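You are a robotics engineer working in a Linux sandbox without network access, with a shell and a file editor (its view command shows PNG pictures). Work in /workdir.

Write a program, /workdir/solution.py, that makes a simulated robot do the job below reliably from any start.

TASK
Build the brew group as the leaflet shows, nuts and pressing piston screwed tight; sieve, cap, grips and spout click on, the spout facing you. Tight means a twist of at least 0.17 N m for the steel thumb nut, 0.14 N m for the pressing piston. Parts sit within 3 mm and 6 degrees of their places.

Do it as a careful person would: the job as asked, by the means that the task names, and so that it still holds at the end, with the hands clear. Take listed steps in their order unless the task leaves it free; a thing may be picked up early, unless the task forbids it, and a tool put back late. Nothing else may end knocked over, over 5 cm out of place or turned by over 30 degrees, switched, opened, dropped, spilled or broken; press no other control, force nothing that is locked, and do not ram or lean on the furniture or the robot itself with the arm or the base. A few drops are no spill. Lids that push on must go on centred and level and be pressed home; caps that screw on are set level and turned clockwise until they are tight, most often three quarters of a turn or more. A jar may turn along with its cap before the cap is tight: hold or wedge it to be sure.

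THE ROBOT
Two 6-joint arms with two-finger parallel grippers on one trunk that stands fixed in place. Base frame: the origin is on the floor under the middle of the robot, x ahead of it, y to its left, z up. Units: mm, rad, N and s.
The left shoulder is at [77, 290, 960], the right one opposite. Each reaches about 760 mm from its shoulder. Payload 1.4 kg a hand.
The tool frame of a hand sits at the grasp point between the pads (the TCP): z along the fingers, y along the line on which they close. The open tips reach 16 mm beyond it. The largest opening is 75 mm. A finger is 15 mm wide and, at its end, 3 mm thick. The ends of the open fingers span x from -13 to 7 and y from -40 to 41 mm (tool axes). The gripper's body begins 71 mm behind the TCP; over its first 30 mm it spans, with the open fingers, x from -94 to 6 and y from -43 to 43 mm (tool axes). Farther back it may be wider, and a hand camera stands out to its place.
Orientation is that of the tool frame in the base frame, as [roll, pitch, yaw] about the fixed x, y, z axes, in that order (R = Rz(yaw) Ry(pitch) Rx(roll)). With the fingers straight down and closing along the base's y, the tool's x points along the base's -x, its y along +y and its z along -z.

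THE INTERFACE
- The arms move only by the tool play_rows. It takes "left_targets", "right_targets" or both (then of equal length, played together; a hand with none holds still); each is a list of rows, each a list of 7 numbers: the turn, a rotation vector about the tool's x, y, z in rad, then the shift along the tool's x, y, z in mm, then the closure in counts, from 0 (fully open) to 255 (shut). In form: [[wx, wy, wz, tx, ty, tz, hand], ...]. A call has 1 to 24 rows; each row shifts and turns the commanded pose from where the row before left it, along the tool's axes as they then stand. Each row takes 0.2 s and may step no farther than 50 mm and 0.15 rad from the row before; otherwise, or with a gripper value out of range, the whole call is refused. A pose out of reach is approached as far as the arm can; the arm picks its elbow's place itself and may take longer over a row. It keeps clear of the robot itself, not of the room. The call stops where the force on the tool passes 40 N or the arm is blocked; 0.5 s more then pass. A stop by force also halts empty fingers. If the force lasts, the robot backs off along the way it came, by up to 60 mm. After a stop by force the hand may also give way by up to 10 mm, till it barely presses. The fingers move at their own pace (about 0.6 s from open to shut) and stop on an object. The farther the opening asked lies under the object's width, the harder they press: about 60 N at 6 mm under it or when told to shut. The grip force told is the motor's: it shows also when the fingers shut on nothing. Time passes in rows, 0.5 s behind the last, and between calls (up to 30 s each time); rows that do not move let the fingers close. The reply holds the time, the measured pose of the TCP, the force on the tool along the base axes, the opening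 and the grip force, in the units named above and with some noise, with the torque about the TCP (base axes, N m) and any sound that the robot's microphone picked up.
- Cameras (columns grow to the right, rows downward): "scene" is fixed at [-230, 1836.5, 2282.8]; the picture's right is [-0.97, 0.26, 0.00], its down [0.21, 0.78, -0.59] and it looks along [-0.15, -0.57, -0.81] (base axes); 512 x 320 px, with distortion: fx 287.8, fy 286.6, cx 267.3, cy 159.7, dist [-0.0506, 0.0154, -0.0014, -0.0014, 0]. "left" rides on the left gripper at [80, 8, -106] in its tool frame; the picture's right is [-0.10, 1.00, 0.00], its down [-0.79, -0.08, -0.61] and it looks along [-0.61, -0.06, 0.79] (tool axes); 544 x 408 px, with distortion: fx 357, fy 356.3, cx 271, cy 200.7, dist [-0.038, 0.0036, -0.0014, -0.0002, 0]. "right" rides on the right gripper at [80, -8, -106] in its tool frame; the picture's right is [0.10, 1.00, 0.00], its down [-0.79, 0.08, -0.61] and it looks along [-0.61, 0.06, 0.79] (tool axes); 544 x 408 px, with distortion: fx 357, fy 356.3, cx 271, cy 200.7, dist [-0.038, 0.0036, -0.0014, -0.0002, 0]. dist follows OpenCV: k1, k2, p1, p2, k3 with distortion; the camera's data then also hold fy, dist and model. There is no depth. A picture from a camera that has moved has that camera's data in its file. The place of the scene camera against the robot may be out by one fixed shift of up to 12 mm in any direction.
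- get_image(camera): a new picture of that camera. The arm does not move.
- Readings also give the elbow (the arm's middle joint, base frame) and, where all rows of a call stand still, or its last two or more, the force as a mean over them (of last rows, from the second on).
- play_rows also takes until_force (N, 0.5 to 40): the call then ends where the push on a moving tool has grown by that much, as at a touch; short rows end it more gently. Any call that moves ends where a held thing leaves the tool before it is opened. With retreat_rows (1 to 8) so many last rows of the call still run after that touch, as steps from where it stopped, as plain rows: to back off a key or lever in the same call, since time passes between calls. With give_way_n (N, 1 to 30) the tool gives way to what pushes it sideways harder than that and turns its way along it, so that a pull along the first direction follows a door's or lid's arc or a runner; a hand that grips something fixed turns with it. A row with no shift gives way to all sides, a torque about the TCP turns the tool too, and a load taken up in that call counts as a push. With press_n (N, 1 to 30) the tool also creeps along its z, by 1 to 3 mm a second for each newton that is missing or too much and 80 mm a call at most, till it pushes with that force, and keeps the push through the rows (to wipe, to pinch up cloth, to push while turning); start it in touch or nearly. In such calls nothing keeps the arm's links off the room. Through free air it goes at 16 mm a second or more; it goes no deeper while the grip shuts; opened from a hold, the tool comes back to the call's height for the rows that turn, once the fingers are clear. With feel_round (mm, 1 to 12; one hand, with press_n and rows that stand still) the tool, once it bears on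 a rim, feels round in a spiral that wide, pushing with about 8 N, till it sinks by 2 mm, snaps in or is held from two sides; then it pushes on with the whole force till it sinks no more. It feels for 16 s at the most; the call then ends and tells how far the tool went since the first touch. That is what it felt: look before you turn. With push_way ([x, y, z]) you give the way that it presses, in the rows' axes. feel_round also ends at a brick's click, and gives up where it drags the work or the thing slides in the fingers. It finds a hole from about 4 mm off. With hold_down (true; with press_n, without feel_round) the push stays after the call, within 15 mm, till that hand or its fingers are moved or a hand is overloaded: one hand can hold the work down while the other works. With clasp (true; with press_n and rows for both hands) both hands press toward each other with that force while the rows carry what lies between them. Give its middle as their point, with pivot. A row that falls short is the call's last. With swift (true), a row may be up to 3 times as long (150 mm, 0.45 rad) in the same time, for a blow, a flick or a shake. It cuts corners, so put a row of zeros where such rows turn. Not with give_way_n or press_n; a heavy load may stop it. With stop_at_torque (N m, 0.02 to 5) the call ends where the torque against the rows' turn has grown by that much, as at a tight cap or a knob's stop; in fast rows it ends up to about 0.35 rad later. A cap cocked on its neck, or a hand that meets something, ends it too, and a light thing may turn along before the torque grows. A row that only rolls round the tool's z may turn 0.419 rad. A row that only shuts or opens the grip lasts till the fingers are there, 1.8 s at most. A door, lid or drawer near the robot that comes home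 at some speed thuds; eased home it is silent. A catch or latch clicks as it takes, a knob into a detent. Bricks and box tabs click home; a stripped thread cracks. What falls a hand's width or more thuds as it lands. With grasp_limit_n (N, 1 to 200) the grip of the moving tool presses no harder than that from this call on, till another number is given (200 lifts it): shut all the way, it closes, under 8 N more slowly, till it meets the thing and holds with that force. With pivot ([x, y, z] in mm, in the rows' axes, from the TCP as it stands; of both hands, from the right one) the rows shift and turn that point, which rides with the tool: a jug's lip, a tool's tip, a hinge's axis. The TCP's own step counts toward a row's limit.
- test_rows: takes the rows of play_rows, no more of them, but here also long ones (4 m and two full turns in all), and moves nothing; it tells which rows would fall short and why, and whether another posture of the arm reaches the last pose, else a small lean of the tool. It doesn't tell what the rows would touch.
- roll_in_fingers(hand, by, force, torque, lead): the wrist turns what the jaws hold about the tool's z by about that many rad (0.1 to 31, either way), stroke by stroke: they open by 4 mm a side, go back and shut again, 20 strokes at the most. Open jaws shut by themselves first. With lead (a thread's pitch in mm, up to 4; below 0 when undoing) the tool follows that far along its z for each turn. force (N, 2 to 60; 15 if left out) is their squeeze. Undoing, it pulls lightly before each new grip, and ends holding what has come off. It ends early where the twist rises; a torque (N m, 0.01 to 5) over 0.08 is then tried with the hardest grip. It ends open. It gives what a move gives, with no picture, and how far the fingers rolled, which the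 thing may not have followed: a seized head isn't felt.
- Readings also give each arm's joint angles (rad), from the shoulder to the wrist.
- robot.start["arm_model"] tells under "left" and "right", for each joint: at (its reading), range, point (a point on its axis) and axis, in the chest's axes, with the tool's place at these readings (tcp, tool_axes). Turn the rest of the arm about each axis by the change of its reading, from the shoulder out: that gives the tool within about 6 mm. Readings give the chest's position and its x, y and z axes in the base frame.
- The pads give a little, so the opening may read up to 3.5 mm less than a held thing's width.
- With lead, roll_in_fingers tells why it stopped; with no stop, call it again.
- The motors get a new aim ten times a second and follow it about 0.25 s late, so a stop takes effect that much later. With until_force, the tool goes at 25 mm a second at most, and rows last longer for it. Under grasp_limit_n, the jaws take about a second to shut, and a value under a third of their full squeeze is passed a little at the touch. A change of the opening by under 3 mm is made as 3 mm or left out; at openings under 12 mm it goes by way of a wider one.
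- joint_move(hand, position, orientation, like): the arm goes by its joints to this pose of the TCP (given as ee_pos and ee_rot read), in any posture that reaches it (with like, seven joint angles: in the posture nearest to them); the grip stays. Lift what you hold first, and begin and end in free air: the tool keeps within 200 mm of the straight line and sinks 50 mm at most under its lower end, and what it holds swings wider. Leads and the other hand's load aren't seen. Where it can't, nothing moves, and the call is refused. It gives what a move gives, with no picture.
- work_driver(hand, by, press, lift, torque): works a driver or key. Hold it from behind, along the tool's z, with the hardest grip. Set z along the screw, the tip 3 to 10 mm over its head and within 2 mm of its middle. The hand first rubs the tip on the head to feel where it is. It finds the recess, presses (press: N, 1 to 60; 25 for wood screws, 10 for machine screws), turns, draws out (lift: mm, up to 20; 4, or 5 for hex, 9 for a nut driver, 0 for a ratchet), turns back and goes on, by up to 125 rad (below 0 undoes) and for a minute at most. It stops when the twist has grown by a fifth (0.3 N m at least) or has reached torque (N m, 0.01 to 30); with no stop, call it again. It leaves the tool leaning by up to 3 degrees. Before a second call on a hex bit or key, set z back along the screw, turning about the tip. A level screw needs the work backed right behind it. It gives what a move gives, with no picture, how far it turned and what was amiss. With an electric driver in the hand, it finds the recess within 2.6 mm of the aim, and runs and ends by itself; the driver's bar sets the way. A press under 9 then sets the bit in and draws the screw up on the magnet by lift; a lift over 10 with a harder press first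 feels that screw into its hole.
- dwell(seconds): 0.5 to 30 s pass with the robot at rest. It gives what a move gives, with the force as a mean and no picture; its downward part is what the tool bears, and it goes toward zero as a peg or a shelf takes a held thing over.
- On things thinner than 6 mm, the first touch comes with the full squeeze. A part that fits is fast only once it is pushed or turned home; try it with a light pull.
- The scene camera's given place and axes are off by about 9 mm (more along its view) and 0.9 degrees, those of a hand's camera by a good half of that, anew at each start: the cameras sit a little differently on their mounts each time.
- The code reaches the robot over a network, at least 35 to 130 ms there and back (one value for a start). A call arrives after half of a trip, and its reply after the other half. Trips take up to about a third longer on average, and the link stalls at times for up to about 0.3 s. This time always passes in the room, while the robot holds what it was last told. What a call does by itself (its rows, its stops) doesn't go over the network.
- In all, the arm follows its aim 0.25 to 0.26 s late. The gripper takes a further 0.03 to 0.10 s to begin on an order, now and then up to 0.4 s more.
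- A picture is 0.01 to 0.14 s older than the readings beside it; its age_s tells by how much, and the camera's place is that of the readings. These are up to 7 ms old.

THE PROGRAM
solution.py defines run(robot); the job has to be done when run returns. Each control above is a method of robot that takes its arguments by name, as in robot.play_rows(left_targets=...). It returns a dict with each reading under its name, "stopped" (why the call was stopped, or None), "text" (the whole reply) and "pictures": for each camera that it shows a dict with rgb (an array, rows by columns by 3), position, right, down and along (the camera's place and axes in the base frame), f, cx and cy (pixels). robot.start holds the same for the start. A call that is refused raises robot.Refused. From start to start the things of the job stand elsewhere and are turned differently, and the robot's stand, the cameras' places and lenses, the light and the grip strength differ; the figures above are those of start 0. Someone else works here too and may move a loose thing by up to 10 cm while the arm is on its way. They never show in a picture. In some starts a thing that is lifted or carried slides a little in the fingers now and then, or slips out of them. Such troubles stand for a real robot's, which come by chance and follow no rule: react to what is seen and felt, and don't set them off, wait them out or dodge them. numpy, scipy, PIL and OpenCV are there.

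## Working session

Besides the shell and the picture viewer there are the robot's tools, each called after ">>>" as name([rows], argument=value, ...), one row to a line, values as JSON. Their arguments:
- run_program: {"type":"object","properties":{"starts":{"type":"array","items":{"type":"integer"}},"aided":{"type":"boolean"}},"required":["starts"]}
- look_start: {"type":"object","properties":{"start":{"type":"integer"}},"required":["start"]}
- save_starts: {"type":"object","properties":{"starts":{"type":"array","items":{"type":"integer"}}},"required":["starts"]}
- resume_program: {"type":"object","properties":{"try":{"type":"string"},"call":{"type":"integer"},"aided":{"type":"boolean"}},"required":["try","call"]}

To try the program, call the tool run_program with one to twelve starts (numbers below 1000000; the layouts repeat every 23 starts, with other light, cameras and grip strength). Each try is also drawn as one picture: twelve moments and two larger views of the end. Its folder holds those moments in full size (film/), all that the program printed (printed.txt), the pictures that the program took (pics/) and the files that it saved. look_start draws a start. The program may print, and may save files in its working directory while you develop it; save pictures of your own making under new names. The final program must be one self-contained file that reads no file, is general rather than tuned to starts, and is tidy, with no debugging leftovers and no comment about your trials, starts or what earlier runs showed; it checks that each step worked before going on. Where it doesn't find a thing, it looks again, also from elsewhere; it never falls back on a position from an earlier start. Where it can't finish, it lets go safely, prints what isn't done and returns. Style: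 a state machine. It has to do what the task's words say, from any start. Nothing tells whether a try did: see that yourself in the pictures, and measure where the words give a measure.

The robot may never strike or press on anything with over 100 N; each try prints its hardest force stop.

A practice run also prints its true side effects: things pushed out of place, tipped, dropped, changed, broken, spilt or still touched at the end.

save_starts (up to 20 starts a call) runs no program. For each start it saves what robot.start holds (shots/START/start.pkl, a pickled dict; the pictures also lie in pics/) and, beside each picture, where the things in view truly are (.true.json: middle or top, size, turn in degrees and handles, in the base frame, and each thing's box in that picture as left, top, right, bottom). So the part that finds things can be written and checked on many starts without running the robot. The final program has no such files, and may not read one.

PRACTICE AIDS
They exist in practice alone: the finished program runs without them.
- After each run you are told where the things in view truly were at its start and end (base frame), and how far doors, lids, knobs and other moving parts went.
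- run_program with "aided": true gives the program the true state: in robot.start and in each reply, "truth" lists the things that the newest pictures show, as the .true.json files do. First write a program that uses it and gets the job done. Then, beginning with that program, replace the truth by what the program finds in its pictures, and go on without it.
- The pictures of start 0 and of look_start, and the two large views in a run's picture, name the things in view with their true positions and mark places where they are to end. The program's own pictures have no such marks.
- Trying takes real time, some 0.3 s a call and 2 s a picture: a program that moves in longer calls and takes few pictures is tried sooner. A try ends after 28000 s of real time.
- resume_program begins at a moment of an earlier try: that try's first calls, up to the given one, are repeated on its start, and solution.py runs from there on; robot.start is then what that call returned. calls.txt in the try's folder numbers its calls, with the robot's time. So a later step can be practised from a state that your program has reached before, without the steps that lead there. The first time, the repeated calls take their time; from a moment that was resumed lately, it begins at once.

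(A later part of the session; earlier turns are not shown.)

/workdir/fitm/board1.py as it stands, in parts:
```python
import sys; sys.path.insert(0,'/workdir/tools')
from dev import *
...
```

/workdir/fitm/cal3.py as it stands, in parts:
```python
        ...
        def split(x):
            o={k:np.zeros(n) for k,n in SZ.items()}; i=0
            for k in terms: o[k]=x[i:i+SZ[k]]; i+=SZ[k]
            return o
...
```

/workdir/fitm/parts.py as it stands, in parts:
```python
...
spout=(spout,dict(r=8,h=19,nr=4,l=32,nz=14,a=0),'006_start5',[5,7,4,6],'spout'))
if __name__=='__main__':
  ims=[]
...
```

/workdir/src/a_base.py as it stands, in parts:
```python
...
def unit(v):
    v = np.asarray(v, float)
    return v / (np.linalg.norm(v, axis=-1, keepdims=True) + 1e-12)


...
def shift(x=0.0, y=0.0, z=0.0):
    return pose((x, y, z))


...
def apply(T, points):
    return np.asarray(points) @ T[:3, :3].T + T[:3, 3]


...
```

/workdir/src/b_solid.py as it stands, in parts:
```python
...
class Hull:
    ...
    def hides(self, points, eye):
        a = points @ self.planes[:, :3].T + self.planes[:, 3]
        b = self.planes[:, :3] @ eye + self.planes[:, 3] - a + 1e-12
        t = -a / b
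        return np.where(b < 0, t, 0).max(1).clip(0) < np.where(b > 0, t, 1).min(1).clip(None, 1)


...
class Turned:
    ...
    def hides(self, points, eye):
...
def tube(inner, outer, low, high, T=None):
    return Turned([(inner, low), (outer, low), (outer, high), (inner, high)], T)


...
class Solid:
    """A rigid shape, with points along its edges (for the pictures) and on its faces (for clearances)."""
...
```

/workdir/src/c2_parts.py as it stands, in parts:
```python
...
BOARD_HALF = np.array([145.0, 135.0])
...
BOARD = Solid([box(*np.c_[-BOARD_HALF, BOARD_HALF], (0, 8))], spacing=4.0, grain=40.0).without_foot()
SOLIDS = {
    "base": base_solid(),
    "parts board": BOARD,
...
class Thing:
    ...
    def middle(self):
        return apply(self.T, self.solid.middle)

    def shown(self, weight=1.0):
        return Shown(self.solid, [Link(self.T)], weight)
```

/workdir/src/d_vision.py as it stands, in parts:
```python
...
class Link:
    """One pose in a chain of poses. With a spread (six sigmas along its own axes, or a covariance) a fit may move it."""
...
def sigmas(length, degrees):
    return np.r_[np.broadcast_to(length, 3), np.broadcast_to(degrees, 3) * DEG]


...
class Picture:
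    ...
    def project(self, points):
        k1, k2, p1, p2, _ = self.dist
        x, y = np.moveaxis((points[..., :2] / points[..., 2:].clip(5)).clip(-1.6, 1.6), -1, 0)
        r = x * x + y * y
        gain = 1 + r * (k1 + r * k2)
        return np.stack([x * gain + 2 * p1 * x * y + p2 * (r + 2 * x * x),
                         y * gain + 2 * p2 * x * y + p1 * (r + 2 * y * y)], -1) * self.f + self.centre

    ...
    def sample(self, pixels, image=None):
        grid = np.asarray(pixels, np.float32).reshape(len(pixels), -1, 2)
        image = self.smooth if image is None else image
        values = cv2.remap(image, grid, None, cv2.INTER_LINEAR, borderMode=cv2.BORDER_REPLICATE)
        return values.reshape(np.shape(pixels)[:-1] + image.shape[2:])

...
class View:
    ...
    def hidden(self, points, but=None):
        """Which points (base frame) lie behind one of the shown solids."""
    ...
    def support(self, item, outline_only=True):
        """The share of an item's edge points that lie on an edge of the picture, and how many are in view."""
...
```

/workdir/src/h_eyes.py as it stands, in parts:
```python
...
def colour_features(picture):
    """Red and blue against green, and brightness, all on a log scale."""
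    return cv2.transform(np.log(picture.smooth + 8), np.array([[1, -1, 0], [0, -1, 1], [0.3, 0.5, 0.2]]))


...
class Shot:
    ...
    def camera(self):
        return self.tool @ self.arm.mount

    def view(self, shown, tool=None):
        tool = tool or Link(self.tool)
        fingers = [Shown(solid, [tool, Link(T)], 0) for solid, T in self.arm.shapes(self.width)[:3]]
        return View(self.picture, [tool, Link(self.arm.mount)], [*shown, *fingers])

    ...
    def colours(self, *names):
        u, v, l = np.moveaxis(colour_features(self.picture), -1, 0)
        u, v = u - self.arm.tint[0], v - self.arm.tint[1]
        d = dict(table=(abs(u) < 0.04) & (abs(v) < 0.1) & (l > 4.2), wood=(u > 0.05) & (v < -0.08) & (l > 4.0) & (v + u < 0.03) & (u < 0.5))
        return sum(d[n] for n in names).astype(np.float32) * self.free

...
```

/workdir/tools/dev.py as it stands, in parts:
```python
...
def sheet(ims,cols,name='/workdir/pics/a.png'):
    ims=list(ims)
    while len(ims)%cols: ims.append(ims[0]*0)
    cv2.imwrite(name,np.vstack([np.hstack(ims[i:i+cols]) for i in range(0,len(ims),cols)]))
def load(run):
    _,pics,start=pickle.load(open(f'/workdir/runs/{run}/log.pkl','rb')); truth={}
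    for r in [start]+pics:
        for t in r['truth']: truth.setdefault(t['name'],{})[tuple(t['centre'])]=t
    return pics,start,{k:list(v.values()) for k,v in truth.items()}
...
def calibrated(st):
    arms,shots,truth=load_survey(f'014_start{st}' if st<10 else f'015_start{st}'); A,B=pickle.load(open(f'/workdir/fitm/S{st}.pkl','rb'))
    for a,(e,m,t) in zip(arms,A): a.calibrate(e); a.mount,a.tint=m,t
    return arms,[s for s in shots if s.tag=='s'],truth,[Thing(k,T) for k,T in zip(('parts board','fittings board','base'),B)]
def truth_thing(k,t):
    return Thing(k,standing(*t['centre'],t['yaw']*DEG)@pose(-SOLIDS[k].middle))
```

View /workdir/pics/a.png

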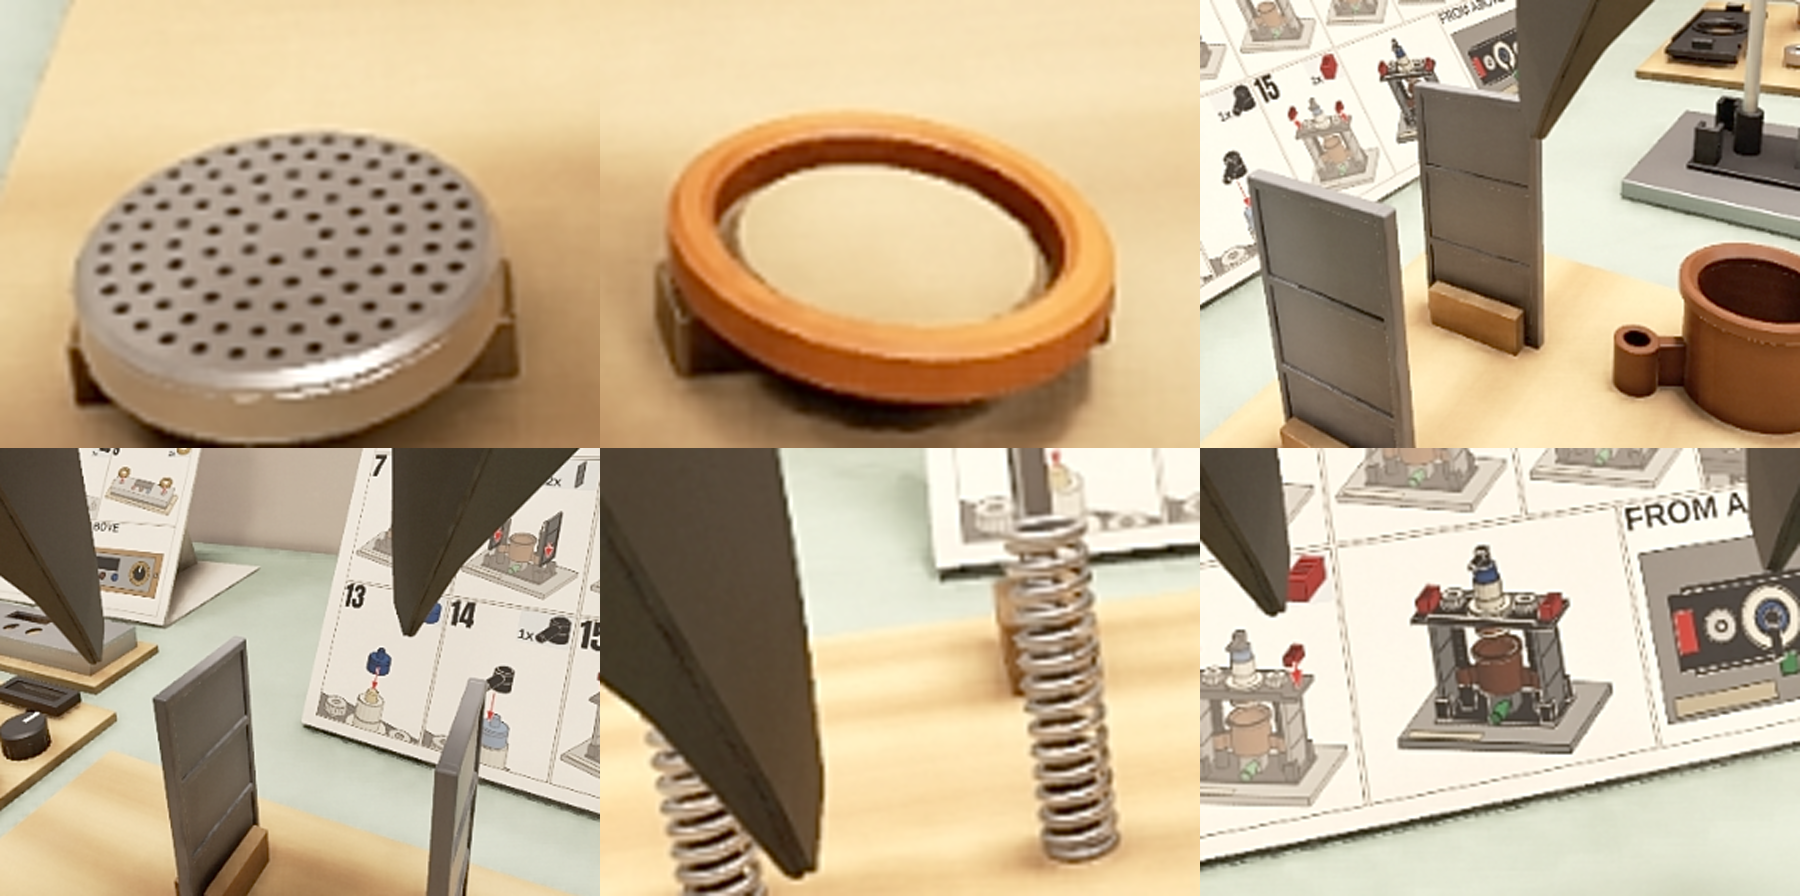

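```bash
cd /workdir && python3 - <<'E'
p='src/c2_parts.py'; s=open(p).read()
s=s.replace('SOLIDS = {\n','''HOLDERS = {
    "parts board": Solid(
        [tube(6.5, 12, 8, 27, shift(-105, -95)), box((-81, -73), (-43, -27), (8, 12.6))]
        + [box((-122, -110), (y - 1.5, y + 1.5), (8, 11)) for y in (-43, -27)]
        + [box((-119, -91), (y - 14, y + 14), (8, 15)) for y in (30, 100)]
        + [rod(4, 8, 28, shift(-15, y)) for y in (25, 85)]
        + [box((72, 108), (y - 3, y + 3), (8, 30)) for y in (-76.5, -63.5, 13.5, 26.5)]),
    "fittings board": Solid([tube(6.5, 12, 8, 17, shift(-60, 100)), rod(4, 8, 15, shift(-65, -25))]
                            + [box((75, 135), (y - 4, y + 4), (8, 17)) for y in (-21, 91)]),
}
SOLIDS = {
''',1)
open(p,'w').write(s)
E
cat > fitm/col1.py <<'E'
import sys; sys.path.insert(0,'/workdir/tools')
from dev import *
rng=np.random.default_rng(0)
for st in map(int,sys.argv[1:]):
    arms,shots,truth,B=calibrated(st); D={}
    parts=[truth_thing(k,t) for k,t in truth if k in SOLIDS and 'board' not in k and k!='base']
    ok=[t['tilt']==0 for k,t in truth if k in SOLIDS and 'board' not in k and k!='base']+[True]; parts.append(B[2])
    for s in shots:
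        F=colour_features(s.picture)-np.float32([*s.arm.tint,0]); eye=s.camera[:3,3]
        def add(name,P,tool=None):
            px=s.picture.project(apply(inv((s.tool if tool is None else tool)@s.arm.mount),P))
            if len(px)==0: return
            px=px[s.picture.sample(px,s.free)>0]; px=px[rng.permutation(len(px))[:1500 if name in('wood','table') else 150]]
            if len(px): D.setdefault(name,[]).append(s.picture.sample(px,F))
        for p,good in zip(parts,ok):
            if not good or not s.at(p.middle[None],s.free)[0] or np.linalg.norm(eye-p.middle)>480: continue
            tool=Link(s.tool,sigmas(1.5,.1)); it=p.shown(); v=s.view([it]+[o.shown(0) for o in parts if o is not p],tool); fit([v],(3,3,2,1.5),150)
            if v.support(it)[0]<.3: continue
            f=p.solid.faces; e=apply(inv(p.T),eye); f=f[(unit(e-f[:,0])*f[:,1]).sum(1)>rng.uniform(.3,1,len(f))]; f=f[~p.solid.hides(f[:,0]+.2*f[:,1],e)]; f=f[~v.hidden(apply(p.T,f[:,0]),it),0]
            if p.kind=='locking pin': add('pin green',apply(p.T,f[f[:,1]<-1]),tool.T); add('pin steel',apply(p.T,f[f[:,1]>1]),tool.T)
            else: add(p.kind,apply(p.T,f),tool.T)
        v=s.view([o.shown(0) for o in parts]); bad=[p.middle for p,g in zip(parts,ok) if not g]
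        def clear(P):
            h=np.any([v.hidden(P+d) for d in ([3,0,0],[-3,0,0],[0,3,0],[0,-3,0])],0)
            for p,g in zip(parts,ok):
                if not g: h|=np.linalg.norm(P-p.middle,axis=1)<p.solid.radius+25
            return P[~h&(np.linalg.norm(P-eye,axis=1)<480)]
        for b in B[:2]: add('wood',clear(apply(b.T,rng.uniform([-140,-130,8],[140,130,8],(1500,3))))); add('holder',clear(apply(b.T,HOLDERS[b.kind].cloud)))
        P=rng.uniform([290,B[1].T[1,3],740],[740,B[0].T[1,3]+100,740],(3000,3)); P=P[np.all([(abs(apply(inv(b.T),P)[:,:2])>BOARD_HALF+14).any(1) for b in B[:2]],0)]; add('table',clear(P))
    pickle.dump({k:np.concatenate(v) for k,v in D.items()},open(f'/workdir/fitm/C{st}.pkl','wb')); print(st,len(parts))
E
python3 fitm/col1.py 0 1 3 4 > /tmp/a.txt & python3 fitm/col1.py 5 6 7 8 9 > /tmp/b.txt; wait; cat /tmp/a.txt /tmp/b.txt
cat > fitm/col2.py <<'E'
import sys; sys.path.insert(0,'/workdir/tools')
from dev import *
D={}
for f in glob.glob('/workdir/fitm/C*.pkl'):
    for k,v in pickle.load(open(f,'rb')).items(): D.setdefault(k,[]).append(v)
D={k:np.concatenate(v) for k,v in D.items()}
if __name__=='__main__':
    def H(P,a,b,r): h=np.histogram2d(P[:,a],P[:,b],(130,180),r)[0]; return (255*(h/max(1,h.max()))**.35).astype(np.uint8)
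    ims=[]
    for k in sorted(D):
        im=np.vstack([np.dstack([H(D['table'],*x)//2+H(D['wood'],*x)//2,H(D[k],*x),H(D[k],*x)]) for x in ((1,0,[[-1.6,.9],[-1.2,1.7]]),(2,0,[[2.3,5.6],[-1.2,1.7]]),(2,1,[[2.3,5.6],[-1.6,.9]]))])
        im[::130]=90; im[:,0]=90; cv2.putText(im,f'{k} {len(D[k])}',(2,12),0,.4,(255,255,255)); ims.append(im)
    sheet(ims,10)
E
python3 fitm/col2.py
```

```text
0 19
1 16
3 19
4 19
5 19
6 19
7 19
8 19
9 18
```

View /workdir/pics/a.png

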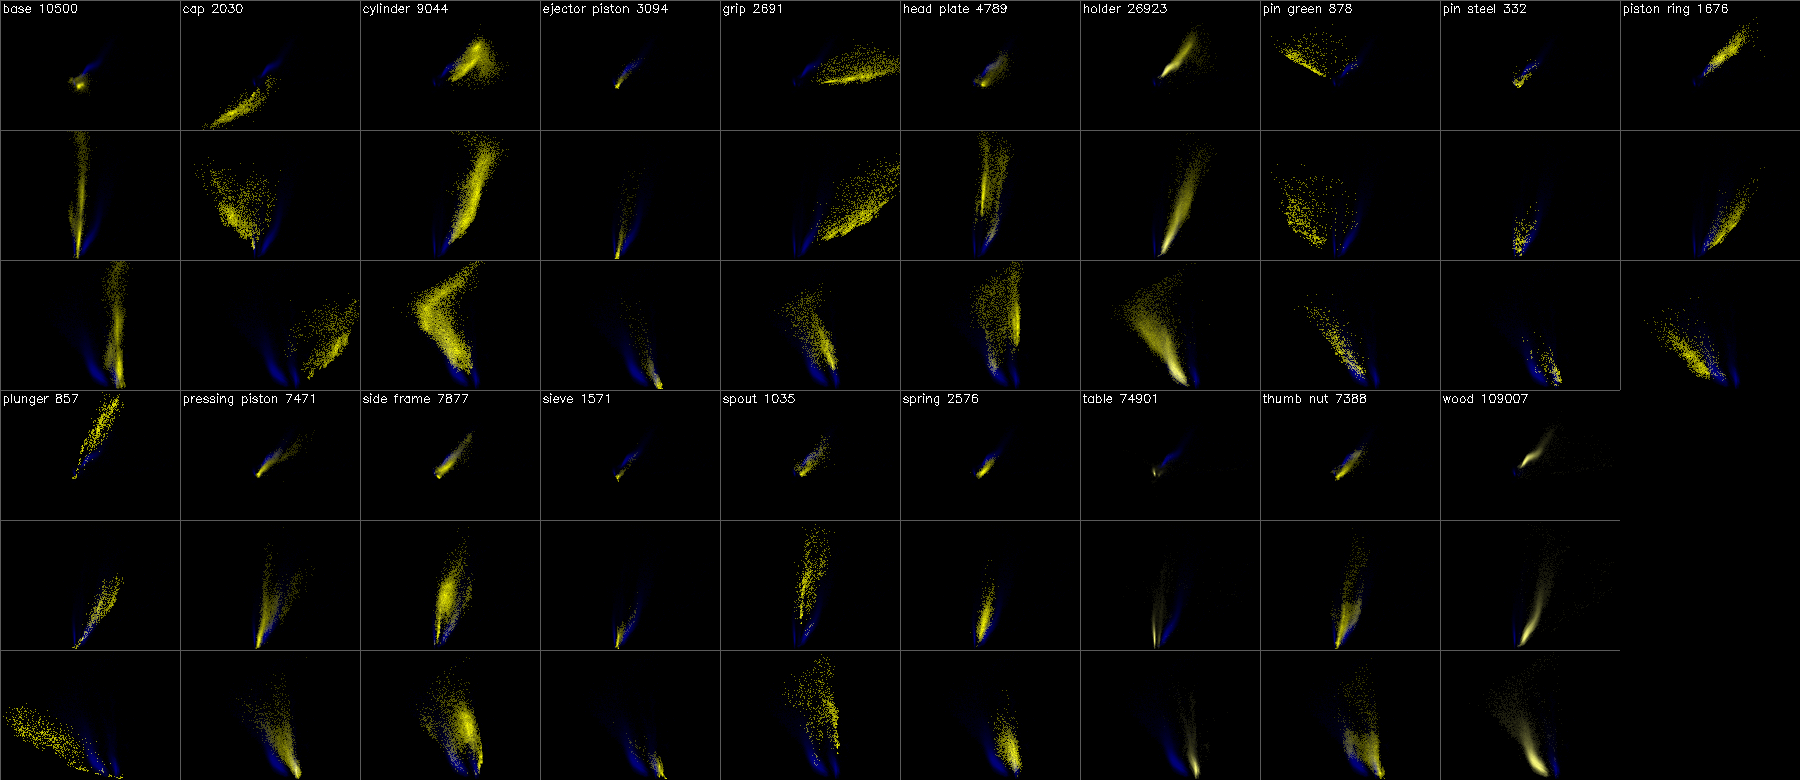

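```bash
cd /workdir && cat > fitm/col3.py <<'E'
exec(open('/workdir/fitm/col2.py').read().split("if __name__")[0])
from scipy.optimize import minimize
rng=np.random.default_rng(0)
f=lambda k,c:D[k][c(*D[k].T)]
CL=dict(table=([D['table']],4),wood=([D['wood'],D['wood'],D['holder']],8),
 light=([f(k,lambda u,v,l:(l>3.9)&(u<.5)) for k in('ejector piston','pressing piston','sieve','spring','thumb nut','thumb nut')]+[f('base',lambda u,v,l:(l>4.5)&(u>.02)),f('side frame',lambda u,v,l:(l>4.6)&(v>-.2))],2),
 dark=([f(k,lambda u,v,l:(l<4.7)&(v>-.3)) for k in('head plate','spout','side frame')]+[f('base',lambda u,v,l:l<4.3)],2),
 green=([D['pin green']],.5),orange=([D['piston ring']],1),brown=([D['cylinder']],1),brass=([D['plunger']],1),blue=([D['cap']],.5),red=([D['grip']],.5))
Xs=[];y=[]
for i,(k,(L,w)) in enumerate(CL.items()):
    for P in L: n=int(3000*w/len(L)); Xs.append(P[rng.integers(len(P),size=n)]); y+=[i]*n
F=np.concatenate(Xs); y=np.array(y); F=F+rng.normal(0,[.008,.02,.06],F.shape)
def feat(F):
    d=6.0-F[:,2]; u,v=F[:,0]/d,F[:,1]/d
    return np.stack([1+0*u,u,v,d,u*u,u*v,u*d,v*v,v*d,d*d],1)
A=feat(F); U,Sg,Vt=np.linalg.svd(A,full_matrices=False); Wm=Vt.T/Sg*len(A)**.5; B=A@Wm; Yh=np.eye(len(CL))[y]
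def loss(w):
    W=w.reshape(10,-1); z=B@W; z-=z.max(1,keepdims=True); p=np.exp(z); p/=p.sum(1,keepdims=True); pt=p[np.arange(len(y)),y]
    return -np.log(pt+.01).mean()+2e-6*(w**2).sum(),(B.T@((p-Yh)*(pt/(pt+.01))[:,None])/len(y)).ravel()+4e-6*w
W=Wm@minimize(loss,np.zeros(10*len(CL)),jac=True,method='L-BFGS-B',options=dict(maxiter=1500)).x.reshape(10,-1); W=W.round(1)
pr=(A@W).argmax(1)
for i,k in enumerate(CL): print(k.ljust(7),(np.bincount(pr[y==i],minlength=len(CL))/(y==i).sum()*100).round().astype(int))
txt='COLOURS = {  # weights of the terms in colour_terms\n'+''.join(f'    "{k}": ({", ".join(str(v+0.0) for v in w)}),\n' for k,w in zip(CL,W.T))+'}\n'
print(txt); open('/tmp/colours.txt','w').write(txt)
E
python3 fitm/col3.py
```

```text
table   [94  0  5  1  0  0  0  0  0  0]
wood    [ 0 98  0  0  0  0  1  0  0  0]
light   [ 4  5 86  4  0  0  0  0  0  0]
dark    [ 0  1  4 95  0  0  0  0  0  0]
green   [ 0  2  0  0 98  0  0  0  0  0]
orange  [ 0 12  0  0  0 86  2  1  0  0]
brown   [ 0  6  0  1  0  1 92  0  0  0]
brass   [ 1  6  1  0  0  1  0 91  0  0]
blue    [ 0  0  2  2  0  0  0  0 97  0]
red     [ 0  0  0  0  0  0  4  0  0 96]
COLOURS = {  # weights of the terms in colour_terms
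    "table": (18.2, -70.8, 44.8, -2.8, 208.7, 70.9, -8.9, -100.2, -35.8, -0.8),
    "wood": (-0.8, 77.6, -77.9, -13.6, -206.0, -29.4, -6.7, -53.7, 13.2, 5.3),
    "light": (5.6, 50.7, 65.5, 8.6, -115.4, -121.6, -32.8, -1.2, -27.9, -3.9),
    "dark": (-0.5, 19.8, -6.3, 7.0, -129.4, -131.5, -22.9, -24.9, 19.2, 1.0),
    "green": (-12.2, -104.6, -133.4, 9.6, 116.2, 147.5, 9.5, -10.4, 25.4, -0.9),
    "orange": (15.3, -50.5, -12.8, -17.8, -10.9, -59.7, 51.6, 44.8, 21.6, 2.4),
    "brown": (-24.7, 135.5, 48.4, 7.4, -23.2, 21.3, -32.2, 3.4, -17.4, 1.2),
    "brass": (11.6, -42.2, -17.4, -6.5, -42.9, 106.2, 21.5, 105.0, -14.2, -2.7),
    "blue": (-3.6, -15.2, 51.5, 6.1, 36.1, -150.5, 6.5, 39.0, 35.7, -0.3),
    "red": (-8.9, -0.4, 37.8, 2.0, 166.7, 146.8, 14.3, -2.0, -19.8, -1.3),
}
```

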